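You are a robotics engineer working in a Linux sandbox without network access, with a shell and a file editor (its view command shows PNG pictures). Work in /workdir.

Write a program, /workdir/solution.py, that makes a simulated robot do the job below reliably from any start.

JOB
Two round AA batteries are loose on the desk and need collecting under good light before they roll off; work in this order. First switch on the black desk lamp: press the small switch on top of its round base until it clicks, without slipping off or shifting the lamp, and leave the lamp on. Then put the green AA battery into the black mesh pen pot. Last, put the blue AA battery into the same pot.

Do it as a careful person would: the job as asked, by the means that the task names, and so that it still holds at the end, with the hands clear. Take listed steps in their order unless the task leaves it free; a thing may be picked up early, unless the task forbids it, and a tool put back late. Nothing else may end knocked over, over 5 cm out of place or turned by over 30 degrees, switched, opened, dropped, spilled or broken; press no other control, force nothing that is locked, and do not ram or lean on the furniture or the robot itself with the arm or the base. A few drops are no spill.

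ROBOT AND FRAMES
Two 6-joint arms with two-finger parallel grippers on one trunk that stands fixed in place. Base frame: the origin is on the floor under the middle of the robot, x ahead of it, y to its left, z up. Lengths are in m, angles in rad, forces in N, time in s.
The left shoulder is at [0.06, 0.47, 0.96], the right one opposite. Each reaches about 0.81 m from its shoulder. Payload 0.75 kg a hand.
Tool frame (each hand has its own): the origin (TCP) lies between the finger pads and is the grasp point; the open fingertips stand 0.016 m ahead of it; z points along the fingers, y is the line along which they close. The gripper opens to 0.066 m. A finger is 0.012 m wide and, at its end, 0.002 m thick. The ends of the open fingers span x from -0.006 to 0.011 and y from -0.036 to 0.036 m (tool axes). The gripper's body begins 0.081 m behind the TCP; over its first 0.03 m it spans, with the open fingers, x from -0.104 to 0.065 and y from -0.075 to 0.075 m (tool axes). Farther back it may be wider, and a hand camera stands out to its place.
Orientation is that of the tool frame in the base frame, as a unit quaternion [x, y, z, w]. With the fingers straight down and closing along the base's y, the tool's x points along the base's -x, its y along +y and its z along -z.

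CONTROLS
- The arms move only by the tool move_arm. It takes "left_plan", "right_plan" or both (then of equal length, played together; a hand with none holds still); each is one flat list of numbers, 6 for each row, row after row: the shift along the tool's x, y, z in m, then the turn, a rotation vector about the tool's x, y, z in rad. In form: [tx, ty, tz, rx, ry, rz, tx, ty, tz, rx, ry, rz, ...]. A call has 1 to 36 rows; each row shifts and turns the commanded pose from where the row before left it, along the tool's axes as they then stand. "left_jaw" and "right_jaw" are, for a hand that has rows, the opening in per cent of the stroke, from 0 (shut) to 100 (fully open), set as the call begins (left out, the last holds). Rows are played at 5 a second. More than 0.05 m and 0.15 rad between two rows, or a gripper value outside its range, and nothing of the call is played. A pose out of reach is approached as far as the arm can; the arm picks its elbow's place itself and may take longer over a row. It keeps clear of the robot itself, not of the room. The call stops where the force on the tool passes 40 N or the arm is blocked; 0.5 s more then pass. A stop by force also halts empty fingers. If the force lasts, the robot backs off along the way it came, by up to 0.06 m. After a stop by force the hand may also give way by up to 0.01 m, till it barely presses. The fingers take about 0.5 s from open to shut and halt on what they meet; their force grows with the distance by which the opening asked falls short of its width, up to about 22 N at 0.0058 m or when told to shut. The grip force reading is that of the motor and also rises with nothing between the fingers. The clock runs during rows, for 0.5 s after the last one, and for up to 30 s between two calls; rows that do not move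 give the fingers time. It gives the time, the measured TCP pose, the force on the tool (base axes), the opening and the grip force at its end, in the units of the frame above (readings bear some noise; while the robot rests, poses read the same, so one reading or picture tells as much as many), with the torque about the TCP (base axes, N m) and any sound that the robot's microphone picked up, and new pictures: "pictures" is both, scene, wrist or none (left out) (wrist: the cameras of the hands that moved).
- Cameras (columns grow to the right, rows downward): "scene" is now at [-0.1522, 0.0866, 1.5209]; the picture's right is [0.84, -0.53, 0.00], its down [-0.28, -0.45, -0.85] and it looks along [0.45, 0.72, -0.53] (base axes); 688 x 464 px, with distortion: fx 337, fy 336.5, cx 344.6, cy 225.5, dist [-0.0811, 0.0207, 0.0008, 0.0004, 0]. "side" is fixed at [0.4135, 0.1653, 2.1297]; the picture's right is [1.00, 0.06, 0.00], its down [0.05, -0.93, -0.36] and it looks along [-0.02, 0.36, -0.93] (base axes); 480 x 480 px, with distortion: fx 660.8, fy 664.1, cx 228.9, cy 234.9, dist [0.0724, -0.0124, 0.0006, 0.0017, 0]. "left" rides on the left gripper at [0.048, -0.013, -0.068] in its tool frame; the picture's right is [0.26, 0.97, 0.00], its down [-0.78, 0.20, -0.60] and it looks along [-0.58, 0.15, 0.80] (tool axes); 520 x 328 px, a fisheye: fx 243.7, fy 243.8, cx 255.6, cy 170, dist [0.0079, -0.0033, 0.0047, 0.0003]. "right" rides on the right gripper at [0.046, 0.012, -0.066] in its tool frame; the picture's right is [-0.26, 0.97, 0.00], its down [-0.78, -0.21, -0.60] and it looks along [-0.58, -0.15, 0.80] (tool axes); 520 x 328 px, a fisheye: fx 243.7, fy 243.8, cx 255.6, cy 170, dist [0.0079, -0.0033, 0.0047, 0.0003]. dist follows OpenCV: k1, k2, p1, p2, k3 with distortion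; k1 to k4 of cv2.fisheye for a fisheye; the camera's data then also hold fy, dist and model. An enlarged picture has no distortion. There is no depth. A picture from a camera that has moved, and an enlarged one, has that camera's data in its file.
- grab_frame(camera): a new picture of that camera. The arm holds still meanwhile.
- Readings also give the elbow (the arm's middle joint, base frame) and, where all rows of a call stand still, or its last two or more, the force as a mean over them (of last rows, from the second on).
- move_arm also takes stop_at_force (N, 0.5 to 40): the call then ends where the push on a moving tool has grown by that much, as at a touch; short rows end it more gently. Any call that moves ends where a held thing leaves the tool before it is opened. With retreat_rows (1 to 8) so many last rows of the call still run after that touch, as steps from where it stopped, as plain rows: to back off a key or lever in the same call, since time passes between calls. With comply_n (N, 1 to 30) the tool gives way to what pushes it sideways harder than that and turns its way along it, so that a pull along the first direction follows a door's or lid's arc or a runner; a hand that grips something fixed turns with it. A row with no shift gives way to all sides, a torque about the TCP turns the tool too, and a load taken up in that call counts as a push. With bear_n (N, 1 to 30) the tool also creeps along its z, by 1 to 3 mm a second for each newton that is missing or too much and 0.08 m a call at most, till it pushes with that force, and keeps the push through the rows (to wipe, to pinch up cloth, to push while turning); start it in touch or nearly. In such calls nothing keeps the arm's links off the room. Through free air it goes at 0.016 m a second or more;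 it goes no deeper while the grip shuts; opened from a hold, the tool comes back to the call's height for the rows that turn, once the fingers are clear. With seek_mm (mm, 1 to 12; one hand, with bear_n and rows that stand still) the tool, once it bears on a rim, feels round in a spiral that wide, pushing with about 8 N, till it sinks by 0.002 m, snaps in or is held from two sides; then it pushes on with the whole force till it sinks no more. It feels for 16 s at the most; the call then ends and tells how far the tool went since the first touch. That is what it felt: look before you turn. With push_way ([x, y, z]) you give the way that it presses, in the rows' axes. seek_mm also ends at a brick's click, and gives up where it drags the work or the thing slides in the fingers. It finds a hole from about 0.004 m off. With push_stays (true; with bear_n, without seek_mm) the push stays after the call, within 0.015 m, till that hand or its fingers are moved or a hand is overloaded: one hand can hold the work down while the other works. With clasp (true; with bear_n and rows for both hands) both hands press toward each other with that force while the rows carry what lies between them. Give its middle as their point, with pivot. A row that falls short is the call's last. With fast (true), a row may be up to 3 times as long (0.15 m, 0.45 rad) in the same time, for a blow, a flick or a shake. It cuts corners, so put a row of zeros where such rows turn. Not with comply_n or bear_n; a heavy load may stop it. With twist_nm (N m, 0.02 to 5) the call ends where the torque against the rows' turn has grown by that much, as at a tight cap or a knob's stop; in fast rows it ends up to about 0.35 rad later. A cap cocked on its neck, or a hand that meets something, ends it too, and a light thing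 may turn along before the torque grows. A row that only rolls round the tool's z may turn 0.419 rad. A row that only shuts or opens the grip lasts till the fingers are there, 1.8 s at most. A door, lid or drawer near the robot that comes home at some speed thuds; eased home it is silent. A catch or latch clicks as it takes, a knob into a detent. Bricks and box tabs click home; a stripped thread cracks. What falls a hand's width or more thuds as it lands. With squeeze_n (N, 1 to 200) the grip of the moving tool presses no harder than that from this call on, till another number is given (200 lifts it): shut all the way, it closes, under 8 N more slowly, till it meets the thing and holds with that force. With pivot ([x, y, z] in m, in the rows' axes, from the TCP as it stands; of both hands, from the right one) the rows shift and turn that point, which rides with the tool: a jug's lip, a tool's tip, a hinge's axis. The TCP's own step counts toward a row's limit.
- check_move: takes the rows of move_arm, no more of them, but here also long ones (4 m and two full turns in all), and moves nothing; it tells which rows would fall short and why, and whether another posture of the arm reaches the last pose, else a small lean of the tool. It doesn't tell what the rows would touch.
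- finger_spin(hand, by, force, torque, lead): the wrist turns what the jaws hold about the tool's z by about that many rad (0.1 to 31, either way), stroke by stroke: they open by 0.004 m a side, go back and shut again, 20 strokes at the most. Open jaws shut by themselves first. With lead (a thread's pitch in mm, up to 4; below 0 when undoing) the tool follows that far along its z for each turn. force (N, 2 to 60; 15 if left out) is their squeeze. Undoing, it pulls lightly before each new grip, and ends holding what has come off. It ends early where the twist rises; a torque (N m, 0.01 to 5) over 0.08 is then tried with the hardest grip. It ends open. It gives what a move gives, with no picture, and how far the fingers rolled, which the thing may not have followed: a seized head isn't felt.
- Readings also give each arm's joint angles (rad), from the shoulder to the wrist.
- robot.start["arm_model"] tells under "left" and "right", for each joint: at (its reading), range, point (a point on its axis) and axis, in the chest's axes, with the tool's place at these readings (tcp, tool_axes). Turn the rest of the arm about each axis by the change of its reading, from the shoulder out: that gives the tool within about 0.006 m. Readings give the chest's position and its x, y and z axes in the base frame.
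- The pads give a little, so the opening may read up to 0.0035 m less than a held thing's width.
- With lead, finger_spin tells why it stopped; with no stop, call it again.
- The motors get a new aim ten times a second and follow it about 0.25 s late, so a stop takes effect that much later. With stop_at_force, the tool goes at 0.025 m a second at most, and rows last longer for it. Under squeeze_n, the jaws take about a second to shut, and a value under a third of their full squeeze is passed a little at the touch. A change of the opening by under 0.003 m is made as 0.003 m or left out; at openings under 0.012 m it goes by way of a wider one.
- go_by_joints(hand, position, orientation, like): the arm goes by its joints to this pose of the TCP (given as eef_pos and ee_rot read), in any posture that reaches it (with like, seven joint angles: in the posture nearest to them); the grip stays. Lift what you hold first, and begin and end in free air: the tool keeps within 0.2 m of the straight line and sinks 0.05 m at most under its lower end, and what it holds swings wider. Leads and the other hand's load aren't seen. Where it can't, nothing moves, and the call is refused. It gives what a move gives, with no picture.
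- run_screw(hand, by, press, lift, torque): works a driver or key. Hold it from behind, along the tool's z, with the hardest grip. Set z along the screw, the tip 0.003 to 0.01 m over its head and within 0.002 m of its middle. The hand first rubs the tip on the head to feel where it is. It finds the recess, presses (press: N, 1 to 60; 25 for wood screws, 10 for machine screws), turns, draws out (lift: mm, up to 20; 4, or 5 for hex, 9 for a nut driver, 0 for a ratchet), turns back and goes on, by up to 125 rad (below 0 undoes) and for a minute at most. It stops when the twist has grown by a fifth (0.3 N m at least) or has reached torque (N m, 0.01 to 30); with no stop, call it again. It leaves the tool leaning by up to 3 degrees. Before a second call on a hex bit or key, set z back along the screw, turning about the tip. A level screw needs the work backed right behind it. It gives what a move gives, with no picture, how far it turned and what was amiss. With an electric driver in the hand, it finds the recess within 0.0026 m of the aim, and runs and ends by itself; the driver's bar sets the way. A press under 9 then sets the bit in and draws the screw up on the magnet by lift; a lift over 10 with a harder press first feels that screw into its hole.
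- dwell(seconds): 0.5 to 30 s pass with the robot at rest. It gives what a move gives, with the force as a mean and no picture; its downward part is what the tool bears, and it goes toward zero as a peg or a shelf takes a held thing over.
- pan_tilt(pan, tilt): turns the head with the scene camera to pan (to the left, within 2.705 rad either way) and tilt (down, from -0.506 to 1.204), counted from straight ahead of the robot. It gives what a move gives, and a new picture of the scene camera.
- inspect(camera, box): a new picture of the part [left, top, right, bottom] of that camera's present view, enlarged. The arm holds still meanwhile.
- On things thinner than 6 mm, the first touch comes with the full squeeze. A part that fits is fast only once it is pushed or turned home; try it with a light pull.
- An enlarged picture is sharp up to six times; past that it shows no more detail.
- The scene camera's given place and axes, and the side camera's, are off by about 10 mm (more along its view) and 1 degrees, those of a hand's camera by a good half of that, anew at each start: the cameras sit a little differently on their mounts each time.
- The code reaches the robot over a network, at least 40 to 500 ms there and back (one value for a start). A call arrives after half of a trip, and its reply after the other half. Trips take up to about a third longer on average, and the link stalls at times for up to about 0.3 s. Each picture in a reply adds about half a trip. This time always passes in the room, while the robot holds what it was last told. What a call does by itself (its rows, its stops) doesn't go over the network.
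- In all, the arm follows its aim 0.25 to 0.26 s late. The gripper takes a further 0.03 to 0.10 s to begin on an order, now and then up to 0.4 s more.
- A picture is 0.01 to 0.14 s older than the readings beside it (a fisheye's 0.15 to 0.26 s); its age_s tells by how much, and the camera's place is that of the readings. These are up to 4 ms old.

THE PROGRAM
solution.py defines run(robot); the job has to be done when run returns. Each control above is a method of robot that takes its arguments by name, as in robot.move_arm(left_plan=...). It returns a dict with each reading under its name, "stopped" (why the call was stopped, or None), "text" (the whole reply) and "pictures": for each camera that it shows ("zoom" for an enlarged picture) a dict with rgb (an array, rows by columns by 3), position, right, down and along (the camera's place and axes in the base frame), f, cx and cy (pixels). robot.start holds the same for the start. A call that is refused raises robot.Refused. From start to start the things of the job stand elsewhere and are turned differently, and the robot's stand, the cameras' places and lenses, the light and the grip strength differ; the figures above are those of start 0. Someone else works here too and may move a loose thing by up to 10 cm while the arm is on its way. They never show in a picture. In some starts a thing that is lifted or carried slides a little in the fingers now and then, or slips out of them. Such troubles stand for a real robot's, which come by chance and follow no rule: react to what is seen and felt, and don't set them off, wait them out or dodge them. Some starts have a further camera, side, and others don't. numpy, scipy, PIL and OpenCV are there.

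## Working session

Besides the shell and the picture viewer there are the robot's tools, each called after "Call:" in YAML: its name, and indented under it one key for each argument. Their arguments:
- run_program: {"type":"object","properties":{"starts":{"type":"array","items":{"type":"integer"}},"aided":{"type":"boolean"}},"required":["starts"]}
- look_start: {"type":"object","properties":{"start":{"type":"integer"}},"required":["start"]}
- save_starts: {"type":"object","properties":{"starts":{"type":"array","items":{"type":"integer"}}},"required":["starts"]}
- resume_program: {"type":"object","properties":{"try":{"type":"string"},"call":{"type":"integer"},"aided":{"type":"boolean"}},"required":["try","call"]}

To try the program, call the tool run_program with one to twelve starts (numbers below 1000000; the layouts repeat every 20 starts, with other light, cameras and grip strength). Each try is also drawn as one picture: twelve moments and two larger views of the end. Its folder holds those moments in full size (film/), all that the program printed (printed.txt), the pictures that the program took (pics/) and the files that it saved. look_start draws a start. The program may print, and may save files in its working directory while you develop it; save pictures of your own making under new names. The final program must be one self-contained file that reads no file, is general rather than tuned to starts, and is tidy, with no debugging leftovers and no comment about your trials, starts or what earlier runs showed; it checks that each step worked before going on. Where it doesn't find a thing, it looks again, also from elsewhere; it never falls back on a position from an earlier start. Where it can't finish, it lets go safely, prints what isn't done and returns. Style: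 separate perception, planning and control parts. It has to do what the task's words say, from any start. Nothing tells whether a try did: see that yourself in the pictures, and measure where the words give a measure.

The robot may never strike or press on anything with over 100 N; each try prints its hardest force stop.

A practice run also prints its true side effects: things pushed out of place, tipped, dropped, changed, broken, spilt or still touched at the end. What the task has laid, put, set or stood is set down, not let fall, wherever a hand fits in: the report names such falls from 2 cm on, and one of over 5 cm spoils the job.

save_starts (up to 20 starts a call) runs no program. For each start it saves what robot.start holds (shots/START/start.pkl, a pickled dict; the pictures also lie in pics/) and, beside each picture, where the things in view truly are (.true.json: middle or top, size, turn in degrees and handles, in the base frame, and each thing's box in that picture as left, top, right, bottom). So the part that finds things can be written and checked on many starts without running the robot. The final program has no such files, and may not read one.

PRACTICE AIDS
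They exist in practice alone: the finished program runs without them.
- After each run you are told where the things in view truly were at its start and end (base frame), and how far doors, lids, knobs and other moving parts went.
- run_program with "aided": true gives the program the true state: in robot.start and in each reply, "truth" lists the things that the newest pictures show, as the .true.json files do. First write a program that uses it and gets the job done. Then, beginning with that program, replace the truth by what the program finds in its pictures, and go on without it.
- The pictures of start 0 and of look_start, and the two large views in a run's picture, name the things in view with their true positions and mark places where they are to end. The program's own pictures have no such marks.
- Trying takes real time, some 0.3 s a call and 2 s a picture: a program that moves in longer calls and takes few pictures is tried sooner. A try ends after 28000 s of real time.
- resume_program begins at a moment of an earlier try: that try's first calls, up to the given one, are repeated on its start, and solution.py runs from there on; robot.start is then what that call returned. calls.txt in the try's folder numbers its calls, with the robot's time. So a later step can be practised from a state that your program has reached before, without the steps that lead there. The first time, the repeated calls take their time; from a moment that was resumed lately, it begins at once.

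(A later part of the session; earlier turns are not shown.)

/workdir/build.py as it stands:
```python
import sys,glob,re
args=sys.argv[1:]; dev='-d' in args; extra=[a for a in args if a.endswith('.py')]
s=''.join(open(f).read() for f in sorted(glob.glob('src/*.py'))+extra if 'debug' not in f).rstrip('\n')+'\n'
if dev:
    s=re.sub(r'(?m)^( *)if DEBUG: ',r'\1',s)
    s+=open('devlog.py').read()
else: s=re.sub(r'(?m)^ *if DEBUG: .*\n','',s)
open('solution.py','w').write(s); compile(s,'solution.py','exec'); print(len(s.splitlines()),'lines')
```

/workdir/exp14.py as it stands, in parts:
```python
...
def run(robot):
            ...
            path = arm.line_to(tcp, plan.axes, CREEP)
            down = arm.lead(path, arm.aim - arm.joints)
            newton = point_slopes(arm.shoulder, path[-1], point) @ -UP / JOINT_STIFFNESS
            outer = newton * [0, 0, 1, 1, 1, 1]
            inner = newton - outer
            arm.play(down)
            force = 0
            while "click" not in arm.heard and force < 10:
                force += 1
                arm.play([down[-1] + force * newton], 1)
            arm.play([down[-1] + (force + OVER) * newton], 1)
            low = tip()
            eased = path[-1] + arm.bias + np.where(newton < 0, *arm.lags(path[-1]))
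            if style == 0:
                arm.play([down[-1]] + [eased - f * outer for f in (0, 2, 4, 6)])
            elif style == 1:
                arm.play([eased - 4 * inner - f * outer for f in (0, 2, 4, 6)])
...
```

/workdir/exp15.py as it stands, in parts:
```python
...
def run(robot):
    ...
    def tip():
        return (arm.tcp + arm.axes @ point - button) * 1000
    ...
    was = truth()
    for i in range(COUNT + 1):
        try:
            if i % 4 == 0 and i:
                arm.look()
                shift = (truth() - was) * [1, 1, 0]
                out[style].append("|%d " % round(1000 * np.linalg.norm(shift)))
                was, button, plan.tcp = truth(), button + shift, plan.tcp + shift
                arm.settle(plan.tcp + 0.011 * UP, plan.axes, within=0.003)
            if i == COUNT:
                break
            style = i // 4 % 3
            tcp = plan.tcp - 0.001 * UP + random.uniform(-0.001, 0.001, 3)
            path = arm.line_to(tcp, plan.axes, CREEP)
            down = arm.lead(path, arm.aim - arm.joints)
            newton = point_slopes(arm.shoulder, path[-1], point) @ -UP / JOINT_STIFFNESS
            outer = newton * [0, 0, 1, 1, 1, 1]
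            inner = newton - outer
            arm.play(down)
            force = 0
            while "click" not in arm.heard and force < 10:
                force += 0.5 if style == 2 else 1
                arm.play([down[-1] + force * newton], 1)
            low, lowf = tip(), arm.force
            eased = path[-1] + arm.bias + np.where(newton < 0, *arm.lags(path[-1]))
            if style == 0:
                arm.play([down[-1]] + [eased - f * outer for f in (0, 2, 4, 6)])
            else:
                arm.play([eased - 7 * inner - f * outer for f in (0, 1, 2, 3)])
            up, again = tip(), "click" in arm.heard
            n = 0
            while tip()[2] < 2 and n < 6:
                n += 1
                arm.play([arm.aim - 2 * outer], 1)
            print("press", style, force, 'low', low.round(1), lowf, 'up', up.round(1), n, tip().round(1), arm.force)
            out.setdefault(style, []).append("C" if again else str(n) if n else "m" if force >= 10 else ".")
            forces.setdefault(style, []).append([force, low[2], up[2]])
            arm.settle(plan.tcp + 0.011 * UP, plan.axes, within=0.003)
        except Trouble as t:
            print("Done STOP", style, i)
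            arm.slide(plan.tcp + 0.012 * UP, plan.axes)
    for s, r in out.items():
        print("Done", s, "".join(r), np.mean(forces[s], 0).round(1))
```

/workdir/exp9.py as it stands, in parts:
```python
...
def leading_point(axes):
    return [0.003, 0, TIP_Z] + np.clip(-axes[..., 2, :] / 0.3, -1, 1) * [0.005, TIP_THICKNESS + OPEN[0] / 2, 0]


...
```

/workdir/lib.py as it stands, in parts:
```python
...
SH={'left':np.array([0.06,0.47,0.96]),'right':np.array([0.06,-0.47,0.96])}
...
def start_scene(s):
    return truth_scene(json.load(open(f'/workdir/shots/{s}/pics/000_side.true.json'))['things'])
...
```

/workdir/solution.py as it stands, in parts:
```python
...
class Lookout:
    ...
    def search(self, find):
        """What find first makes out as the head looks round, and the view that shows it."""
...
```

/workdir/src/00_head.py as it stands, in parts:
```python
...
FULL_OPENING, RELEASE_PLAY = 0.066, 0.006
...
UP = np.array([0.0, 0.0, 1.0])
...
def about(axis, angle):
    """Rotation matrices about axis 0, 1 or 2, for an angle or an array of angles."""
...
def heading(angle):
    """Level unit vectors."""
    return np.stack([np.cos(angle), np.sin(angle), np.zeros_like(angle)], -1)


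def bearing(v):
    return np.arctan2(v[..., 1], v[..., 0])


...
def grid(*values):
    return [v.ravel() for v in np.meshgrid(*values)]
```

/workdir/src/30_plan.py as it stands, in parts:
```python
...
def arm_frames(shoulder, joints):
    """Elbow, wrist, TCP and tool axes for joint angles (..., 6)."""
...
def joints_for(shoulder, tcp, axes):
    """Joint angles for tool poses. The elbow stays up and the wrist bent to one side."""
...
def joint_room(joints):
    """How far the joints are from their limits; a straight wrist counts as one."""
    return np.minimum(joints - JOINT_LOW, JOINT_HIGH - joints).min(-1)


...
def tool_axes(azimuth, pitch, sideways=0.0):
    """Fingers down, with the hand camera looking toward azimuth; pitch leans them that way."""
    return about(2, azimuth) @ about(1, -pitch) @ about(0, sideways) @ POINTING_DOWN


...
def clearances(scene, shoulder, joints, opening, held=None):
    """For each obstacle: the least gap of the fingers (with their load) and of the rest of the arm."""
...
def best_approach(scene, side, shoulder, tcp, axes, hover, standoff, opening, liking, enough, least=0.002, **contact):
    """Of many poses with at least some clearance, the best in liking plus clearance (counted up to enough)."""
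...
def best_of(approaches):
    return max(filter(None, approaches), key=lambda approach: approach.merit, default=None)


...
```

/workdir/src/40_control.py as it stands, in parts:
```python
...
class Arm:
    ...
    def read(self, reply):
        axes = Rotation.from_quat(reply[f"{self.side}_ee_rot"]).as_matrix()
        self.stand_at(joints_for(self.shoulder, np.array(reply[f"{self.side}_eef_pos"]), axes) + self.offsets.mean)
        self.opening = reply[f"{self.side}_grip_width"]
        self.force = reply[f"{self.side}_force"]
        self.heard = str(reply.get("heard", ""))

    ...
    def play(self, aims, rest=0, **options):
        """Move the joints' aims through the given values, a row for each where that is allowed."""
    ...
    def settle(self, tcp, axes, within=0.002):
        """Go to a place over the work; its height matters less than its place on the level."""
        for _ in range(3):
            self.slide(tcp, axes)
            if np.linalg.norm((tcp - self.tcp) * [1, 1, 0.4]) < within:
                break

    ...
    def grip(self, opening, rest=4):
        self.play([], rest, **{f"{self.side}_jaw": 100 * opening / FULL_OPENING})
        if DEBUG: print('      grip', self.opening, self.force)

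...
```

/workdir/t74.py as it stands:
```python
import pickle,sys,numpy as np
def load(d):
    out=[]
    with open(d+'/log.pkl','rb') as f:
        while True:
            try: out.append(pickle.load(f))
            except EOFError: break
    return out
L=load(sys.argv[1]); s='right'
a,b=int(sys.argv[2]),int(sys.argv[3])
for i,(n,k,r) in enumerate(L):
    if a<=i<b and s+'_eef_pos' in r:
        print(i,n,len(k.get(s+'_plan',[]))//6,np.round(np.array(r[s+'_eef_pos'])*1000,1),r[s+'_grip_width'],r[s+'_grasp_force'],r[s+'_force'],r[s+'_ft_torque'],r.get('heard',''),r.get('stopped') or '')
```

```bash
cd /workdir && python3 t74.py runs/049_start121 145 165; grep -n "Done STOP" -B3 runs/049_start121/debug.txt | cut -c1-120 | head -14; cat src/12_hand.py | head -30
```

```text
145 move_arm 6 [ 524.  -193.6  810. ] 0.0 25.8 [-7.0, -1.9, 6.5] [-0.48, 0.05, -0.21]  
146 move_arm 2 [ 524.  -193.5  808.8] 0.0 25.6 [-6.0, -1.0, 5.9] [-0.46, 0.03, -0.2]  
147 move_arm 2 [ 522.7 -194.4  807.3] 0.0 25.5 [-6.3, -2.8, 3.7] [0.38, 0.02, 0.19]  
148 move_arm 2 [ 523.  -194.7  805.7] 0.0 25.5 [-2.1, -0.7, 6.4] [-0.08, 0.03, 0.05]  
149 move_arm 2 [ 523.1 -195.1  803.8] 0.0 25.8 [-2.9, -1.4, 4.8] [0.27, 0.0, 0.07]  
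150 move_arm 2 [ 522.5 -195.4  803.4] 0.0 25.5 [-0.9, 0.3, 3.7] [0.32, -0.07, 0.37]  
151 move_arm 2 [ 522.8 -196.8  801.8] 0.0 25.7 [0.3, -0.4, 5.9] [0.3, -0.08, 0.32] click 
152 move_arm 5 [ 525.7 -191.2  812.6] 0.0 25.8 [-1.8, -0.7, -7.8] [-0.28, 0.04, -0.26]  
153 move_arm 4 [ 521.4 -194.8  817.9] 0.0 26.0 [12.8, 4.3, -10.9] [0.39, 0.0, 0.22]  
154 move_arm 6 [ 523.  -196.3  805.7] 0.0 25.8 [-8.4, -4.9, 6.2] [0.19, -0.01, 0.26]  
155 move_arm 2 [ 522.1 -196.3  803.9] 0.0 25.9 [-9.9, -4.5, 5.0] [0.42, -0.01, 0.18]  
156 move_arm 2 [ 522.9 -196.6  803.2] 0.0 25.9 [-3.0, -1.4, 6.2] [-0.08, 0.0, 0.05]  
157 move_arm 2 [ 522.  -197.   801.8] 0.0 27.1 [-5.7, -2.0, 4.7] [0.29, -0.13, 0.06]  
158 move_arm 2 [ 522.1 -197.   801.7] 0.0 26.8 [-5.0, -3.1, 6.8] [0.33, -0.11, 0.17] click 
159 move_arm 5 [ 524.4 -195.3  805.3] 0.0 26.7 [-3.7, -2.8, -7.6] [-0.46, -0.02, 0.02]  
160 move_arm 2 [ 525.4 -195.   806.3] 0.0 27.1 [-8.2, -6.3, -10.9] [0.07, -0.03, 0.18]  
161 move_arm 2 [ 525.7 -194.8  807.1] 0.0 27.3 [-3.7, -5.3, -8.4] [-0.41, 0.02, 0.23]  
162 move_arm 2 [ 526.  -194.5  807.9] 0.0 27.2 [-5.9, -6.5, -8.2] [-0.67, 0.06, 0.1]  
163 move_arm 4 [ 521.9 -196.4  817.2] 0.0 25.8 [11.0, 3.2, -11.0] [0.41, 0.0, 0.2]  
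164 move_arm 6 [ 525.7 -195.2  807.9] 0.0 26.0 [-7.7, -3.8, 7.0] [-0.45, 0.02, -0.2]  
116-      slide 355 [ 1.8 -0.5  1.9] bias [ -4.  -6.   9.  38.  13. -29.] [12.8, 3.2, -11.5] 
117-press 2 3.0 low [-3.2 -2.1 -3.3] [-1.5, -1.5, 6.1] up [3.8 3.1 9.9] 0 [3.8 3.1 9.9] [0.9, 1.0, -8.7]
118-      slide 364 [ 0.   0.7 -0.8] bias [ -8.  -9.   9.  25.  14. -20.] [11.3, 5.1, -11.0] 
119:Done STOP 2 34
120-      slide 373 [ 2.6 -2.8 12.8] bias [ 1.  9. -0. -8.  6.  4.] [13.2, 4.6, -9.5] 
121:Done STOP 2 35
--
130-press 0 6 low [ 0.1  0.6 -3.8] [-1.0, -0.8, 5.8] up [4.1 4.7 6.2] 0 [4.1 4.7 6.2] [0.2, 0.5, -8.5]
131-      slide 425 [-0.3  0.5 -0.4] bias [ -1.  15.  -1. -11.  -3.   3.] [10.9, 5.2, -10.7] 
132-      slide 427 [-0.8 -1.3 -0.6] bias [-1. 15. -1. -1. -3. -5.] [3.3, 1.8, -9.5] 
133:Done STOP 1 40
def finger_outline(opening):
    """The fingers' edges that the hand camera sees against the desk, in the tool frame."""
    parts, inside = [], opening / 2 - 0.0003
    for side in (1, -1):
        mirror = np.array([1, side, 1])
        corner, edge = mirror * [TIP_X[1], inside + TIP_THICKNESS, TIP_Z], mirror * [*OUTER_SLOPE, -1]
        parts.append(line(corner + 0.001 * edge, corner + 0.04 * edge, [0, side, 0.3], 16))
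        if opening > 0.04:
            heel, edge = mirror * [TIP_X[0], inside, TIP_Z], mirror * [*INNER_SLOPE, -1]
            parts.append(line(heel, heel + 0.03 * edge, [0, -side, 0], 12))
            parts.append(line(heel + [0.0087, 0, 0], heel + [0.001, 0, 0], [0, -side, 0], 6))
    return join(*parts)


def fit_hand_mount(pictures, origin, axes):
    """The hand camera's true place and axes in the tool frame, from pairs of opening and picture."""
    openings = {View(picture, origin, axes): opening for opening, picture in pictures}

    def model(error, view):
        outline = finger_outline(openings[view])
        outline[0] -= origin + error[:3]
        outline = outline @ turn(error[3:])
        outline[0] += origin
        return outline

    shifts = np.column_stack(grid(*[np.arange(-0.018, 0.0181, 0.0015)] * 3))
    score = sum(contrast(view, shifted(finger_outline(opening), -shifts), 2.5).mean(-1)
                for view, opening in openings.items())
    fits = [fit_outlines(list(openings), model, [*shift, 0, 0, 0], [0.004, 0.004, 0.006] + [0.007] * 3, [5, 3, 2])
            for shift, _ in peaks(shifts, score, 0.003, 10)]
```

```bash
cd /workdir && cat > t75.py <<'EOF'
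import pickle,sys,numpy as np,glob,re
def load(d):
    out=[]
    with open(d+'/log.pkl','rb') as f:
        while True:
            try: out.append(pickle.load(f))
            except EOFError: break
    return out
for d in sorted(glob.glob('runs/%s_start*'%sys.argv[1])):
    L=load(d); txt=open(d+'/debug.txt').read()
    s='left' if "switch left" in txt else 'right'
    base=np.median([r[s+'_grasp_force'] for n,k,r in L[40:] if s+'_grasp_force' in r])
    ev=[]
    for i,(n,k,r) in enumerate(L):
        if 'click' in str(r.get('heard','')):
            nx=L[i+1][2]
            ev.append((r[s+'_grasp_force']-base,(nx[s+'_eef_pos'][2]-r[s+'_eef_pos'][2])*1000,r[s+'_grip_width']))
    ev=np.array(ev); c=ev[:,1]<5
    print(d,'base',base,'\n  caught',np.sort(ev[c,0]).round(1),'\n  clean pct',np.percentile(ev[~c,0],[0,5,50,95,100]).round(1),'n>0.7',(ev[~c,0]>0.7).sum(),'width',ev[:,2].max())
EOF
python3 t75.py 049
```

```text
runs/049_start101 base 21.2 
  caught [-0.4 -0.3  0.3  0.3  0.3  1.1  1.5] 
  clean pct [-1.  -0.6 -0.1  0.4  0.8] n>0.7 1 width 0.0
runs/049_start121 base 25.8 
  caught [-0.4 -0.4 -0.3 -0.3 -0.2 -0.2 -0.2 -0.1 -0.1 -0.1 -0.1  0.1  0.1  0.2
  0.2  0.3  0.4  0.5  0.5  0.7  0.9  1.   1.8] 
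  clean pct [-0.7 -0.6 -0.1  0.4  0.8] n>0.7 1 width 0.0
runs/049_start127 base 25.8 
  caught [0.1 0.1 0.3 0.4 0.4 0.6 0.6] 
  clean pct [-1.  -0.6 -0.2  0.4  0.5] n>0.7 0 width 0.0
runs/049_start140 base 17.0 
  caught [] 
  clean pct [-0.9 -0.5  0.   0.5  0.8] n>0.7 1 width 0.0
runs/049_start160 base 25.8 
  caught [] 
  clean pct [-0.8 -0.4 -0.1  0.3  0.6] n>0.7 0 width 0.0
runs/049_start69 base 21.2 
  caught [] 
  clean pct [-0.6 -0.4  0.1  0.4  0.7] n>0.7 0 width 0.0
```

```bash
cd /workdir && python3 - <<'EOF'
s=open('exp15.py').read()
s=s.replace("""            style = i // 4 % 3
            tcp = plan.tcp - 0.001 * UP + random.uniform(-0.001, 0.001, 3)
""","""            style = i // 4 % 3
            gap = 0.008 if style == 1 else 0.0
            extra = np.array([0, -np.sign(plan.axes[2, 1]) * gap / 2, 0])
            point = leading_point(plan.axes) + extra
            home = plan.tcp - plan.axes @ extra
            if i % 4 == 0:
                arm.play([], 8, **{arm.side + "_jaw": 100 * gap / FULL_OPENING}, squeeze_n=2 if style == 2 else 200)
                print('jaw', arm.opening, robot.last[arm.side + '_grasp_force'])
                arm.settle(home + 0.011 * UP, plan.axes, within=0.003)
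            tcp = home - 0.001 * UP + random.uniform(-0.001, 0.001, 3)
""")
s=s.replace("force += 0.5 if style == 2 else 1","force += 1")
s=s.replace("""            if style == 0:
                arm.play([down[-1]] + [eased - f * outer for f in (0, 2, 4, 6)])
            else:
                arm.play([eased - 7 * inner - f * outer for f in (0, 1, 2, 3)])
""","""            arm.play([eased - 7 * inner - f * outer for f in (0, 1, 2, 3)])
""")
s=s.replace("""            n = 0
""","""            n = 0
            if up[2] < 2 and style == 0:
                arm.grip(0.008, 6)
                print("Done opened when caught", up.round(1), tip().round(1))
""")
s=s.replace("""            out.setdefault(style, []).append("C" if again else str(n) if n else "m" if force >= 10 else ".")""",
"""            out.setdefault(style, []).append("C" if again else str(n) if up[2] < 2 else "m" if force >= 10 else ".")""")
s=s.replace("""            arm.settle(plan.tcp + 0.011 * UP, plan.axes, within=0.003)
        except""","""            arm.settle(home + 0.011 * UP, plan.axes, within=0.003)
            if up[2] < 2 and style == 0:
                arm.grip(0.0, 6)
        except""")
open('exp16.py','w').write(s)
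EOF
python3 build.py -d exp16.py
```

```text
1712 lines
```

Call:
run_program:
  starts: [121,127,101]
  aided: true

```text
start 121: the program ran to its end; ended at 1458 s after 997 calls; force stops 2, the hardest at 40 N; side effects: lamp was pushed out of place; picture: runs/050_start121/film.png
truly, at the start (base frame, m): desk lamp switch middle [0.517, -0.177, 0.782], slid to -0.0 (shut 0.0, open 0.002); rechargeable cell middle [0.32, 0.079, 0.767], turned 99.0 degrees; pen pot middle [0.493, 0.063, 0.809], turned -119.0 degrees; rechargeable cell middle [0.386, 0.014, 0.767], turned -48.0 degrees; desk lamp middle [0.47, -0.249, 0.988], turned 0.0 degrees; notebook middle [0.61, 0.24, 0.766], turned -2.0 degrees
truly, at the end (base frame, m): desk lamp switch middle [0.481, -0.239, 0.782], slid to -0.0 (shut 0.0, open 0.002); rechargeable cell middle [0.32, 0.079, 0.767], turned 99.0 degrees; pen pot middle [0.493, 0.063, 0.809], turned -119.0 degrees; rechargeable cell middle [0.386, 0.014, 0.767], turned -48.0 degrees; desk lamp middle [0.423, -0.302, 0.988], turned -10.0 degrees; menu key middle [0.757, -0.324, 0.784], slid to -0.0 (shut 0.0, open 0.004); space key middle [0.777, -0.274, 0.784], slid to -0.0 (shut 0.0, open 0.004); slash key middle [0.766, -0.354, 0.784], slid to -0.0 (shut 0.0, open 0.004); right shift key middle [0.757, -0.378, 0.784], slid to -0.0 (shut 0.0, open 0.004); dot key middle [0.773, -0.336, 0.784], slid to -0.0 (shut 0.0, open 0.004); comma key middle [0.78, -0.318, 0.784], slid to -0.0 (shut 0.0, open 0.004); m key middle [0.787, -0.3, 0.784], slid to -0.0 (shut 0.0, open 0.004); opt key middle [0.8, -0.216, 0.784], slid to -0.0 (shut 0.0, open 0.004); quote key middle [0.78, -0.369, 0.783], slid to -0.0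 (shut 0.0, open 0.004); semicolon key middle [0.787, -0.352, 0.783], slid to -0.0 (shut 0.0, open 0.004); enter key middle [0.769, -0.398, 0.783], slid to -0.0 (shut 0.0, open 0.004)
truly, parts that move: desk lamp switch slides from 0 (shut) to 2 (open) mm: -0 at the start, -0 to 2 on the way, -0 at the end; menu key slides from 0 (shut) to 4 (open) mm: -0 at the start, -0 to -0 on the way, -0 at the end; down key slides from 0 (shut) to 4 (open) mm: -0 at the start, -0 to -0 on the way, -0 at the end; space key slides from 0 (shut) to 4 (open) mm: -0 at the start, -0 to -0 on the way, -0 at the end; slash key slides from 0 (shut) to 4 (open) mm: -0 at the start, -0 to -0 on the way, -0 at the end; right shift key slides from 0 (shut) to 4 (open) mm: -0 at the start, -0 to -0 on the way, -0 at the end; dot key slides from 0 (shut) to 4 (open) mm: -0 at the start, -0 to -0 on the way, -0 at the end; comma key slides from 0 (shut) to 4 (open) mm: -0 at the start, -0 to -0 on the way, -0 at the end
Done opened when caught [-0.7  0.7 -1.5] [1.7 2.6 3. ]
Done opened when caught [-0.8 -2.7 -1.5] [ 2.5 -0.3  3.7]
Done opened when caught [ 1.1  0.6 -0.3] [2.5 2.6 3.8]
Done opened when caught [ 2.6 -0.7 -1.1] [4.1 1.9 3. ]
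Done STOP 2 23
Done opened when caught [-0.  -0.6 -0.7] [1.2 1.2 3.1]
Done opened when caught [-0.8  1.6  0.2] [1.  3.1 4.7]
Done opened when caught [-2.3 -1.1 -1.2] [-0.1  1.7  3.1]
Done opened when caught [ 1.9 -0.5 -0.2] [4.5 1.2 3.8]
Done opened when caught [0.8 0.6 1.6] [3.3 2.1 5.2]
Done opened when caught [ 1.3 -1.9 -0.5] [ 3.  -0.5  3.2]
Done STOP 0 60
Done opened when caught [-0.8 -0.5  1.6] [1.9 0.6 4.9]
Done opened when caught [-1.2 -1.6  0.5] [ 0.8 -0.3  4.3]
Done opened when caught [ 2.9 -0.6 -0.3] [5.1 0.7 3.9]
Done opened when caught [ 2.9  0.8 -0.7] [4.3 2.8 4. ]
Done opened when caught [-1.3 -0.9  0.6] [1.7 1.4 5.3]
Done opened when caught [ 2.6 -0.4 -0.4] [4.2 1.8 3.8]
Done 0 0.0m|9 0.0.|11 .000|10 .0..|5 .0.0|8 00.|7 000m|6 ....|0 ....|0 0...|7  [ 4.2 -1.3  7. ]
Done 1 ....|0 ..3.|1 ....|0 ....|0 ....|0 ....|0 ...3|0 ....|0 ..2.|4 2...|5  [ 3.3 -1.1  9.1]
Done 2 ....|0 ...|1 ....|0 ....|0 ....|0 ....|0 ....|0 ....|0 ..1.|1 ....|0  [ 2.7 -0.9  9.1]

start 127: the program ran to its end; ended at 1184 s after 910 calls; force stops 1, the hardest at 40 N; side effects: none; picture: runs/050_start127/film.png
truly, at the start (base frame, m): desk lamp switch middle [0.467, -0.177, 0.782], slid to -0.0 (shut 0.0, open 0.002); rechargeable cell middle [0.404, 0.139, 0.767], turned -90.0 degrees; pen pot middle [0.493, 0.059, 0.809], turned -6.0 degrees; rechargeable cell middle [0.357, 0.078, 0.767], turned 176.0 degrees; desk lamp middle [0.42, -0.249, 0.988], turned 0.0 degrees; notebook middle [0.56, 0.24, 0.766], turned -2.0 degrees
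truly, at the end (base frame, m): desk lamp switch middle [0.488, -0.156, 0.782], slid to -0.0 (shut 0.0, open 0.002); rechargeable cell middle [0.404, 0.139, 0.767], turned -90.0 degrees; pen pot middle [0.493, 0.059, 0.809], turned -6.0 degrees; rechargeable cell middle [0.357, 0.078, 0.767], turned 176.0 degrees; desk lamp middle [0.453, -0.235, 0.988], turned 9.0 degrees; space key middle [0.728, -0.273, 0.784], slid to -0.0 (shut 0.0, open 0.004); opt key middle [0.75, -0.216, 0.784], slid to -0.0 (shut 0.0, open 0.004); menu key middle [0.707, -0.324, 0.784], slid to -0.0 (shut 0.0, open 0.004); alt key middle [0.759, -0.194, 0.784], slid to -0.0 (shut 0.0, open 0.004); fn key middle [0.7, -0.342, 0.784], slid to -0.0 (shut 0.0, open 0.004); water bowl middle [0.66, 0.053, 0.786], turned -90.0 degrees; right control key middle [0.693, -0.36, 0.784], slid to -0.0 (shut 0.0, open 0.004); c key middle [0.765, -0.229, 0.784], slid to -0.0 (shut 0.0, open 0.004); dot key middle [0.723, -0.336, 0.784], slid to -0.0 (shut 0.0, open 0.004); left key middle [0.685, -0.382, 0.784], slid to -0.0 (shut 0.0, open 0.004); down key middle [0.678, -0.4, 0.784], slid to -0.0 (shut 0.0, open 0.004)
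truly, parts that move: desk lamp switch slides from 0 (shut) to 2 (open) mm: -0 at the start, -0 to 2 on the way, -0 at the end; right control key slides from 0 (shut) to 4 (open) mm: -0 at the start, -0 to -0 on the way, -0 at the end; fn key slides from 0 (shut) to 4 (open) mm: -0 at the start, -0 to -0 on the way, -0 at the end; left key slides from 0 (shut) to 4 (open) mm: -0 at the start, -0 to -0 on the way, -0 at the end; menu key slides from 0 (shut) to 4 (open) mm: -0 at the start, -0 to -0 on the way, -0 at the end; down key slides from 0 (shut) to 4 (open) mm: -0 at the start, -0 to -0 on the way, -0 at the end; right key slides from 0 (shut) to 4 (open) mm: -0 at the start, -0 to -0 on the way, -0 at the end; space key slides from 0 (shut) to 4 (open) mm: -0 at the start, -0 to -0 on the way, -0 at the end
Done opened when caught [ 1.7 -2.6 -1.3] [ 2.6 -0.2  2.7]
Done opened when caught [-1.8 -1.  -1.9] [0.6 1.  2.9]
Done STOP 2 107
Done 0 ....|0 ....|0 ....|0 0...|3 ...0|2 ....|0 ....|0 ....|0 ....|0 ....|0  [ 2.8 -2.9  9.3]
Done 1 ....|0 3.3m|7 ....|0 ....|0 .4mm|8 ....|0 ....|0 ..3m|5 ...4|7 ....|0  [ 3.6 -3.2  8.4]
Done 2 ....|0 ..3m|8 ....|0 ....|0 ....|0 3...|3 ....|0 ....|0 ...|0 ....|0  [ 2.6 -2.6  9.2]

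start 101: the program ran to its end; ended at 1385 s after 1006 calls; force stops 3, the hardest at 40 N; side effects: none; picture: runs/050_start101/film.png
truly, at the start (base frame, m): desk lamp switch middle [0.517, -0.177, 0.782], slid to -0.0 (shut 0.0, open 0.002); rechargeable cell middle [0.32, 0.079, 0.767], turned 99.0 degrees; pen pot middle [0.493, 0.063, 0.809], turned -119.0 degrees; rechargeable cell middle [0.386, 0.014, 0.767], turned -48.0 degrees; desk lamp middle [0.47, -0.249, 0.988], turned 0.0 degrees; notebook middle [0.61, 0.24, 0.766], turned -2.0 degrees
truly, at the end (base frame, m): desk lamp switch middle [0.501, -0.213, 0.782], slid to -0.0 (shut 0.0, open 0.002); rechargeable cell middle [0.32, 0.079, 0.767], turned 99.0 degrees; pen pot middle [0.493, 0.063, 0.809], turned -119.0 degrees; rechargeable cell middle [0.386, 0.014, 0.767], turned -48.0 degrees; desk lamp middle [0.444, -0.277, 0.988], turned -9.0 degrees; menu key middle [0.757, -0.324, 0.784], slid to -0.0 (shut 0.0, open 0.004); fn key middle [0.75, -0.342, 0.784], slid to -0.0 (shut 0.0, open 0.004); right control key middle [0.743, -0.36, 0.784], slid to -0.0 (shut 0.0, open 0.004); space key middle [0.778, -0.273, 0.784], slid to -0.0 (shut 0.0, open 0.004); left key middle [0.735, -0.382, 0.784], slid to -0.0 (shut 0.0, open 0.004); down key middle [0.728, -0.4, 0.784], slid to -0.0 (shut 0.0, open 0.004); right key middle [0.721, -0.417, 0.784], slid to -0.0 (shut 0.0, open 0.004); comma key middle [0.78, -0.318, 0.784], slid to -0.0 (shut 0.0, open 0.004); right shift key middle [0.757, -0.378, 0.784], slid to -0.0 (shut 0.0, open 0.004); l key middle [0.795, -0.334, 0.783], slid to -0.0 (shut 0.0, open 0.004); enter key middle [0.769, -0.398, 0.783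], slid to -0.0 (shut 0.0, open 0.004)
truly, parts that move: desk lamp switch slides from 0 (shut) to 2 (open) mm: -0 at the start, -0 to 2 on the way, -0 at the end; right control key slides from 0 (shut) to 4 (open) mm: -0 at the start, -0 to -0 on the way, -0 at the end; fn key slides from 0 (shut) to 4 (open) mm: -0 at the start, -0 to -0 on the way, -0 at the end; left key slides from 0 (shut) to 4 (open) mm: -0 at the start, -0 to -0 on the way, -0 at the end; menu key slides from 0 (shut) to 4 (open) mm: -0 at the start, -0 to -0 on the way, -0 at the end; down key slides from 0 (shut) to 4 (open) mm: -0 at the start, -0 to -0 on the way, -0 at the end; right key slides from 0 (shut) to 4 (open) mm: -0 at the start, -0 to -0 on the way, -0 at the end; space key slides from 0 (shut) to 4 (open) mm: -0 at the start, -0 to -0 on the way, -0 at the end
Done STOP 1 6
Done opened when caught [ 1.8  0.6 -0.8] [3.2 2.7 3.4]
Done STOP 1 66
Done STOP 2 70
Done 0 ....|0 ....|0 ....|0 ....|0 ....|0 ...0|7 ....|0 ....|0 ....|0 ....|0  [ 3.6 -1.9 10. ]
Done 1 ...|5 ....|0 3..4|2 343.|5 ..23|5 ..2|8 ....|0 ....|0 ..3.|3 ...3|3  [ 3.6 -1.8  7.3]
Done 2 ..3.|2 ...4|3 ....|0 ....|0 ....|0 .2.|4 .223|4 ....|0 ....|0 ....|0  [ 3.2 -1.6  8.4]
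```

```bash
cd /workdir && cat > t76.py <<'EOF'
import pickle,sys,numpy as np,glob,re
from scipy.spatial.transform import Rotation as R
import solution as S
def load(d):
    out=[]
    with open(d+'/log.pkl','rb') as f:
        while True:
            try: out.append(pickle.load(f))
            except EOFError: break
    return out
for run in sys.argv[1:]:
  for d in sorted(glob.glob('runs/%s_start*'%run)):
    L=load(d); txt=open(d+'/debug.txt').read()
    s='left' if "switch left" in txt else 'right'
    j=np.array([float(x) for x in re.search(r'switch \w+ \[(.*?)\]',txt).group(1).split()])
    sh=np.array([0.06,0.47 if s=='left' else -0.47,0.96])
    ax=S.arm_frames(sh,j)[3]
    r=[r for n,k,r in L if 'click' in str(r.get('heard',''))][0]
    a2=R.from_quat(r[s+'_ee_rot']).as_matrix()
    print(d[5:],s[0],'plan z-comp of x,y,z deg',np.degrees(np.arcsin(ax[2])).round(),'read',np.degrees(np.arcsin(a2[2])).round(),'az',np.degrees(np.arctan2(ax[1,2],ax[0,2])).round(),'lead',(S.leading_point(ax)*1000).round(1))
EOF
python3 t76.py 049 044; grep -n "def tool_axes" -A8 src/30_plan.py; grep -n "def best_approach" -A42 src/30_plan.py
```

```text
049_start101 r plan z-comp of x,y,z deg [ -4. -50. -40.] read [ -4. -51. -39.] az 57.0 lead [ 4.1  1.9 16. ]
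049_start121 r plan z-comp of x,y,z deg [ -4. -50. -40.] read [ -4. -51. -39.] az 58.0 lead [ 4.1  1.9 16. ]
049_start127 r plan z-comp of x,y,z deg [  8. -49. -40.] read [  8. -50. -39.] az 50.0 lead [ 0.7  1.9 16. ]
049_start140 l plan z-comp of x,y,z deg [-14.  42. -45.] read [-12.  40. -48.] az 81.0 lead [ 6.9 -1.9 16. ]
049_start160 l plan z-comp of x,y,z deg [-15.  44. -42.] read [-14.  42. -45.] az 80.0 lead [ 7.3 -1.9 16. ]
049_start69 r plan z-comp of x,y,z deg [-15.  46. -40.] read [-14.  45. -41.] az 40.0 lead [ 7.4 -1.9 16. ]
044_start121 r plan z-comp of x,y,z deg [ -4. -49. -40.] read [ -4. -51. -39.] az 58.0 lead [ 4.2  1.9 16. ]
044_start126 r plan z-comp of x,y,z deg [ -4. -50. -39.] read [ -3. -48. -42.] az 58.0 lead [ 4.   1.9 16. ]
044_start127 r plan z-comp of x,y,z deg [  8. -49. -40.] read [  8. -50. -39.] az 50.0 lead [ 0.7  1.9 16. ]
044_start129 r plan z-comp of x,y,z deg [-15.  46. -40.] read [-14.  46. -41.] az 40.0 lead [ 7.4 -1.9 16. ]
044_start130 r plan z-comp of x,y,z deg [-15.  46. -40.] read [-16.  45. -41.] az 33.0 lead [ 7.3 -1.9 16. ]
044_start131 r plan z-comp of x,y,z deg [-15.  46. -40.] read [-14.  47. -40.] az 32.0 lead [ 7.4 -1.9 16. ]
044_start133 r plan z-comp of x,y,z deg [-15. -46. -40.] read [-15. -46. -40.] az 55.0 lead [ 7.3  1.9 16. ]
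044_start135 r plan z-comp of x,y,z deg [  8. -49. -40.] read [  8. -50. -39.] az 58.0 lead [ 0.7  1.9 16. ]
044_start136 r plan z-comp of x,y,z deg [-15.  46. -40.] read [-14.  45. -41.] az 27.0 lead [ 7.3 -1.9 16. ]
044_start140 l plan z-comp of x,y,z deg [-14.  42. -45.] read [-12.  40. -47.] az 80.0 lead [ 7.  -1.9 16. ]
044_start160 l plan z-comp of x,y,z deg [-15.  44. -42.] read [-13.  42. -45.] az 80.0 lead [ 7.3 -1.9 16. ]
044_start180 l plan z-comp of x,y,z deg [-15.  44. -42.] read [-13.  42. -45.] az 80.0 lead [ 7.2 -1.9 16. ]
59:def tool_axes(azimuth, pitch, sideways=0.0):
60-    """Fingers down, with the hand camera looking toward azimuth; pitch leans them that way."""
61-    return about(2, azimuth) @ about(1, -pitch) @ about(0, sideways) @ POINTING_DOWN
62-
63-
64-def finger_balls(opening):
65-    """Points along the fingers' edges and balls within them."""
66-    depth = np.arange(0, 0.073, 0.008)
67-    z, thickness = TIP_Z - depth, TIP_THICKNESS + OUTER_SLOPE[1] * depth
151:def best_approach(scene, side, shoulder, tcp, axes, hover, standoff, opening, liking, enough, least=0.002, **contact):
152-    """Of many poses with at least some clearance, the best in liking plus clearance (counted up to enough)."""
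153-    way = tcp[:, None] + np.stack([0 * hover, hover / 2, hover, (hover + standoff) / 2, standoff], 1)
154-    joints = joints_for(shoulder, way, axes[:, None])
155-    room = joint_room(joints).min(1)
156-    usable = np.flatnonzero((room > 0) & (np.ptp(joints, axis=1).max(1) < 0.9))
157-    if not len(usable):
158-        return None
159-    liking = liking - 0.012 * sum(np.einsum("nij,ij->n", axes, tried) > 2.8 for tried in scene.tried)
160-    gap = clearance(scene, shoulder, joints[usable], opening, **contact)
161-    merit = (np.minimum(gap.min(1), enough) + 0.3 * np.minimum(gap[:, -1], 0.06)
162-             + 0.05 * np.minimum(room[usable], 0.2) + liking[usable] - (gap.min(1) < least))
163-    best = usable[merit.argmax()]
164-    if gap[merit.argmax()].min() < least:
165-        return None
166-    return Approach(side, tcp[best], axes[best], hover[best], standoff[best], opening, merit.max())
167-
168-
169-def best_of(approaches):
170-    return max(filter(None, approaches), key=lambda approach: approach.merit, default=None)
171-
172-
173-def retreat_places(shoulder, tcp):
174-    """A way from above the desk back over the robot's own deck: up a little, then inward."""
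175-    lifted = tcp + 0.03 * UP
176-    aside = tcp[1] - shoulder[1]
177-    ahead = max(0.16, np.sqrt(max(0.21 ** 2 - aside ** 2, 0)))
178-    return [lifted, np.array([min(tcp[0], shoulder[0] + ahead), tcp[1], max(lifted[2], 1.12)])]
179-
180-
181-def leading_point(axes):
182-    """Where the shut fingertips meet the button, in the tool frame: toward their lowest corner."""
183-    return [0.003, 0, TIP_Z] + np.clip(-axes[..., 2, :] / 0.3, -1, 1) * [0.005, TIP_THICKNESS, 0]
184-
185-
186-def plan_press(scene, shoulders):
187-    """Shut fingers on the button, the hand leaning so that the arm passes between stem and shade."""
188-    azimuth, lean, roll = map(np.radians, grid(np.arange(0, 360, 2.5), np.arange(35, 51, 2.5),
189-                                               [-100, -85, -70, 70, 85, 100]))
190-    axes = tool_axes(azimuth, lean) @ about(2, roll)
191-    tcp = scene.lamp.button - np.einsum("nij,nj->ni", axes, leading_point(axes))
192-    hover, standoff = 0.027 * UP - 0.008 * axes[..., 0], 0.06 * UP - 0.075 * heading(azimuth)
193-    liking = -0.01 * (lean + np.abs(roll))
```

```bash
cd /workdir && cat lib.py | head -60; cat t_plan.py | head -40; ls shots | wc -l
```

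```text
import glob,pickle,json,time
for f in sorted(glob.glob('/workdir/src/*.py')): exec(compile(open(f).read(),f,'exec'))
np.set_printoptions(precision=4,suppress=True,linewidth=200)
SH={'left':np.array([0.06,0.47,0.96]),'right':np.array([0.06,-0.47,0.96])}
def truth_scene(things):
    sc=Scene(); n=0
    for t in things:
        c=np.array(t['centre'],float)
        if t['name']=='desk lamp':
            yaw=np.radians(t['yaw']); sc.lamp=Lamp(np.r_[(c+about(2,yaw)@[0,0.102,0])[:2],DESK_Z],yaw)
        if t['name']=='pen pot': sc.pot=c-[0,0,0.049]
        if t['name']=='rechargeable cell': sc.cells[('green','blue')[n]]=Cell(c,heading(np.radians(t['yaw']))); n+=1
    return sc
def start_scene(s):
    return truth_scene(json.load(open(f'/workdir/shots/{s}/pics/000_side.true.json'))['things'])
def load_log(run):
    f=open(glob.glob(f'/workdir/runs/{run}*/log.pkl')[0],'rb'); L=[]
    try:
        while True: L.append(pickle.load(f))
    except EOFError: return L
from lib import *
print(arm_frames(SH['left'],FOLDED))
for s in range(20):
    sc=start_scene(s)
    if sc.lamp is None or sc.pot is None: print(s,'incomplete',sc); continue
    t=time.time(); a=plan_press(sc,SH); q=joints_for(SH[a.side],a.tcp,a.axes)
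    z=a.axes[:,2]; o=f"{s:2d} press {a.side[0]} az {np.degrees(bearing(z)):4.0f} tilt {np.degrees(np.arccos(-z[2])):3.0f} cam {np.degrees(bearing(-a.axes[:,0])):4.0f} sw {np.degrees(np.arcsin(a.axes[2,1])):3.0f} gap {[round(g*1000) for k in ('stem','shade') for g in clearances(sc,SH[a.side],q,0)[k]]} so {clearance(sc,SH[a.side],joints_for(SH[a.side],a.tcp+a.standoff,a.axes),0)*1000:3.0f} room {joint_room(q):.2f}"
    for k,c in sc.cells.items():
        s2=Scene(sc.lamp,sc.pot,{j:d for j,d in sc.cells.items() if j!=k})
        g=plan_grasp(s2,{'left':SH['left']},c)
        if g is None: o+=' | none'; continue
        q=joints_for(SH['left'],g.tcp,g.axes); held=Cell((c.middle-g.tcp)@g.axes,c.axis@g.axes)
        o+=f" | w {g.opening*1000:.0f} p {np.degrees(np.arcsin(-g.axes[2,0])):3.0f} s {np.degrees(np.arcsin(g.axes[2,1])):3.0f} gap {clearance(s2,SH['left'],q,g.opening,touch=('desk',))*1000:3.0f}"
        r=plan_release(s2,'left',SH['left'],held)
        if r is None: o+=' norel'; continue
        q=joints_for(SH['left'],r.tcp,r.axes); P=r.tcp+held.points()@r.axes.T
        o+=f" rel t {np.degrees(np.arccos(-r.axes[2,2])):3.0f} low {(P[:,2].min()-0.770)*1000:3.0f} mid {(P[:,2].mean()-0.770)*1000:3.0f} gap {clearance(s2,SH['left'],q,RELEASE_OPENING,held)*1000:2.0f}"
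    print(o,f'{time.time()-t:.1f}s')
40
```

```bash
cd /workdir && cat > t77.py <<'EOF'
from lib import *
def plan2(scene, shoulders, rolls):
    azimuth, lean, roll = map(np.radians, grid(np.arange(0, 360, 2.5), np.arange(35, 51, 2.5), rolls))
    axes = tool_axes(azimuth, lean) @ about(2, roll)
    tcp = scene.lamp.button - np.einsum("nij,nj->ni", axes, leading_point(axes))
    hover, standoff = 0.027 * UP - 0.008 * axes[..., 0], 0.06 * UP - 0.075 * heading(azimuth)
    liking = -0.01 * (lean + np.abs(roll))
    return best_of(best_approach(scene, side, shoulder, tcp, axes, hover, standoff, 0.0, liking, 0.035,
                                 touch=("desk", "foot")) for side, shoulder in shoulders.items())
for s in range(20):
    sc=start_scene(s)
    if sc.lamp is None or sc.pot is None: print(s,'incomplete'); continue
    o=f'{s:2d}'
    for rolls in ([-100,-85,-70,70,85,100],[-70,70],[-60,60],[-110,110]):
        a=plan2(sc,SH,rolls)
        if a is None: o+=' | none'; continue
        way=a.tcp+np.array([0*a.hover,a.hover/2,a.hover,(a.hover+a.standoff)/2,a.standoff]); q=joints_for(SH[a.side],way,a.axes)
        g=clearances(sc,SH[a.side],q,0); g={k:v.min() for k,v in g.items() if k not in('desk','foot')}; k=min(g,key=g.get)
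        o+=f" | {a.side[0]} {np.degrees(np.arcsin(a.axes[2])).round()} az {np.degrees(bearing(a.axes[:,2])):3.0f} {k[:5]} {g[k]*1000:2.0f} r {joint_room(q).min():.2f}"
    print(o)
EOF
python3 t77.py; sed -n 64,150p src/30_plan.py
```

```text
def finger_balls(opening):
    """Points along the fingers' edges and balls within them."""
    depth = np.arange(0, 0.073, 0.008)
    z, thickness = TIP_Z - depth, TIP_THICKNESS + OUTER_SLOPE[1] * depth
    xs = TIP_X[0] + INNER_SLOPE[0] * depth, TIP_X[1] + OUTER_SLOPE[0] * depth
    half = [np.column_stack([x, opening / 2 + thickness, z, 0 * z]) for x in xs]
    half.append(np.column_stack([np.mean(xs, 0), opening / 2 + thickness / 2, z, thickness / 2]))
    half = np.concatenate(half)
    return np.concatenate([half, half * [1, -1, 1, 1]])


def rod_gap(points, start, end, radius):
    span = end - start
    share = np.clip((points - start) @ span / (span @ span), 0, 1)
    return np.linalg.norm(points - start - share[..., None] * span, axis=-1) - radius


def box_gap(*beyond):
    """Distance to a solid, from how far the points lie beyond it in each direction."""
    beyond = np.array(beyond)
    return np.linalg.norm(np.maximum(beyond, 0), axis=0) + np.minimum(beyond.max(0), 0)


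def shade_gap(points, mouth, top):
    height = (points - mouth) @ unit(top - mouth)
    radius = np.linalg.norm(np.cross(points - mouth, unit(top - mouth)), axis=-1)
    return box_gap(0.85 * (radius - np.interp(height, *SHADE_PROFILE)), -height, height - SHADE_PROFILE[0][-1])


def gaps(scene, points):
    """Distances from points to each known obstacle, by name."""
    z = points[..., 2]
    found = {"desk": z - DESK_Z,
             "deck": box_gap(*np.moveaxis(np.abs(points - DECK_MIDDLE) - DECK_HALF, -1, 0))}
    if scene.lamp is not None:
        foot = scene.lamp.foot
        found["foot"] = box_gap(level_distance(points, foot) - BASE_RADIUS, z - foot[2] - BUTTON[2])
        found["stem"] = np.min([rod_gap(points, *scene.lamp.place([a, b]), r) for a, b, r in LAMP_RODS], 0)
        found["shade"] = shade_gap(points, *scene.lamp.place([SHADE_MOUTH, SHADE_TOP]))
    if scene.pot is not None:
        wall = np.abs(level_distance(points, scene.pot) - POT_RADIUS + POT_RIM / 2) - POT_RIM / 2
        found["pot"] = box_gap(wall, z - scene.pot[2] - POT_HEIGHT)
    for colour, cell in scene.cells.items():
        found[colour] = rod_gap(points, *cell.points(2), CELL_RADIUS)
    return found


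def clearances(scene, shoulder, joints, opening, held=None):
    """For each obstacle: the least gap of the fingers (with their load) and of the rest of the arm."""
    elbow, wrist, tcp, axes = arm_frames(shoulder, joints)
    front = finger_balls(opening)
    if held is not None:
        front = np.concatenate([front, np.insert(held.points(), 3, CELL_RADIUS, axis=1)])
    balls = np.concatenate([front, HAND_BALLS])
    share = np.linspace(0, 1, len(FOREARM_RADII))[:, None]
    points = np.concatenate([tcp[..., None, :] + balls[:, :3] @ np.swapaxes(axes, -1, -2),
                             elbow[..., None, :] + share * (wrist - elbow)[..., None, :]], -2)
    radii = np.concatenate([balls[:, 3], FOREARM_RADII])
    found = {name: gap - radii for name, gap in gaps(scene, points).items()}
    hand = points[..., :len(balls), :]
    found["shoulder"] = rod_gap(hand, shoulder - 0.13 * UP, shoulder, SHOULDER_RADIUS) - balls[:, 3]
    return {name: (gap[..., :len(front)].min(-1), gap[..., len(front):].min(-1)) for name, gap in found.items()}


def clearance(scene, shoulder, joints, opening, held=None, touch=()):
    """The least gap of all; the fingers may touch the obstacles named in touch."""
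    return np.min([body if name in touch else np.minimum(fingers, body) for name, (fingers, body)
                   in clearances(scene, shoulder, joints, opening, held).items()], 0)


@dataclass
class Approach:
    """A working pose of one arm. The hand comes by way of standoff and hover, both steps from that pose."""
    side: str
    tcp: np.ndarray
    axes: np.ndarray
    hover: np.ndarray
    standoff: np.ndarray
    opening: float
    merit: float

    def follow(self, before, after):
        """Shift and turn along with a cell that is seen to lie otherwise than thought."""
        turned = about(2, wrap(2 * (bearing(after.axis) - bearing(before.axis))) / 2)
        self.tcp, self.axes = after.middle + turned @ (self.tcp - before.middle), turned @ self.axes

Traceback (most recent call last):
  File "/workdir/t77.py", line 18, in <module>
    g=clearances(sc,SH[a.side],q,0); g={k:v.min() for k,v in g.items() if k not in('desk','foot')}; k=min(g,key=g.get)
                                          ^^^^^
AttributeError: 'tuple' object has no attribute 'min'
```

```bash
cd /workdir && sed -i 's/k:v.min() for/k:np.min(v) for/' t77.py && python3 t77.py
```

```text
 0 | l [-14.  42. -45.] az  80 stem 24 r 0.19 | l [-14.  42. -45.] az  80 stem 24 r 0.19 | l [-21.  38. -45.] az  80 stem 20 r 0.20 | l [ 14. -42. -45.] az  82 stem 24 r 0.19
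 1 | r [ -4. -50. -40.] az  58 stem 27 r 0.21 | r [-15. -46. -40.] az  52 stem 22 r 0.12 | r [-23.  42. -40.] az  55 shade 18 r 0.19 | r [ 15. -46. -40.] az  55 stem 29 r 0.18
 2 | r [ -4. -50. -40.] az  58 stem 27 r 0.21 | r [-15. -46. -40.] az  52 stem 22 r 0.12 | r [-23.  42. -40.] az  55 shade 18 r 0.19 | r [ 15. -46. -40.] az  55 stem 29 r 0.18
 3 | r [ -4. -50. -40.] az  58 stem 27 r 0.21 | r [-15. -46. -40.] az  52 stem 22 r 0.12 | r [-23.  42. -40.] az  55 shade 18 r 0.19 | r [ 15. -46. -40.] az  55 stem 29 r 0.18
 4 | r [ -4. -50. -40.] az  58 stem 27 r 0.21 | r [-15. -46. -40.] az  52 stem 22 r 0.12 | r [-23.  42. -40.] az  55 shade 18 r 0.19 | r [ 15. -46. -40.] az  55 stem 29 r 0.18
 5 | r [ -4. -50. -40.] az  58 stem 27 r 0.21 | r [-15. -46. -40.] az  52 stem 22 r 0.12 | r [-23.  42. -40.] az  55 shade 18 r 0.19 | r [ 15. -46. -40.] az  55 stem 29 r 0.18
 6 | r [  8. -49. -40.] az  52 stem 28 r 0.08 | r [-15. -46. -40.] az  58 shade 23 r 0.11 | r [-23. -42. -40.] az  55 stem 22 r 0.08 | r [ 15. -46. -40.] az  52 stem 27 r 0.08
 7 | r [-15. -46. -40.] az  52 stem 22 r 0.15 | r [-15. -46. -40.] az  52 stem 22 r 0.15 | r [-23. -42. -40.] az  52 stem 21 r 0.14 | r [ 15. -46. -40.] az  48 stem 26 r 0.13
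 8 | r [-15. -46. -40.] az  52 stem 22 r 0.15 | r [-15. -46. -40.] az  52 stem 22 r 0.15 | r [-23. -42. -40.] az  52 stem 21 r 0.14 | r [ 15. -46. -40.] az  48 stem 26 r 0.13
 9 | r [-15.  46. -40.] az  40 stem 25 r 0.15 | r [-15.  46. -40.] az  40 stem 25 r 0.15 | r [-23. -42. -40.] az  48 stem 19 r 0.18 | r [ 15. -46. -40.] az  42 stem 25 r 0.18
10 | r [-15.  46. -40.] az  32 stem 23 r 0.02 | r [-15.  46. -40.] az  32 stem 23 r 0.02 | r [-23.  42. -40.] az  27 stem 17 r 0.05 | r [ 15. -46. -40.] az  48 stem 26 r 0.04
11 | r [-15.  46. -40.] az  32 stem 23 r 0.02 | r [-15.  46. -40.] az  32 stem 23 r 0.02 | r [-23.  42. -40.] az  27 stem 17 r 0.05 | r [ 15. -46. -40.] az  48 stem 26 r 0.04
12 | r [-15. -46. -40.] az  52 stem 22 r 0.15 | r [-15. -46. -40.] az  52 stem 22 r 0.15 | r [-23. -42. -40.] az  52 stem 21 r 0.14 | r [ 15. -46. -40.] az  48 stem 26 r 0.13
13 | r [-15. -46. -40.] az  52 stem 22 r 0.15 | r [-15. -46. -40.] az  52 stem 22 r 0.15 | r [-23. -42. -40.] az  52 stem 21 r 0.14 | r [ 15. -46. -40.] az  48 stem 26 r 0.13
14 | r [-15. -46. -40.] az  52 stem 22 r 0.15 | r [-15. -46. -40.] az  52 stem 22 r 0.15 | r [-23. -42. -40.] az  52 stem 21 r 0.14 | r [ 15. -46. -40.] az  48 stem 26 r 0.13
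15 | r [ -4. -50. -40.] az  58 stem 27 r 0.21 | r [-15. -46. -40.] az  52 stem 22 r 0.12 | r [-23.  42. -40.] az  55 shade 18 r 0.19 | r [ 15. -46. -40.] az  55 stem 29 r 0.18
16 | r [-15.  46. -40.] az  30 stem 22 r 0.03 | r [-15.  46. -40.] az  30 stem 22 r 0.03 | r [-20.  36. -48.] az  22 stem  8 r 0.09 | r [ 15. -46. -40.] az  23 stem 13 r 0.17
17 | r [ -4. -50. -40.] az  58 stem 27 r 0.21 | r [-15. -46. -40.] az  52 stem 22 r 0.12 | r [-23.  42. -40.] az  55 shade 18 r 0.19 | r [ 15. -46. -40.] az  55 stem 29 r 0.18
18 | r [ -4. -50. -40.] az  58 stem 27 r 0.21 | r [-15. -46. -40.] az  52 stem 22 r 0.12 | r [-23.  42. -40.] az  55 shade 18 r 0.19 | r [ 15. -46. -40.] az  55 stem 29 r 0.18
19 | r [-15. -46. -40.] az  52 stem 22 r 0.15 | r [-15. -46. -40.] az  52 stem 22 r 0.15 | r [-23. -42. -40.] az  52 stem 21 r 0.14 | r [ 15. -46. -40.] az  48 stem 26 r 0.13
```

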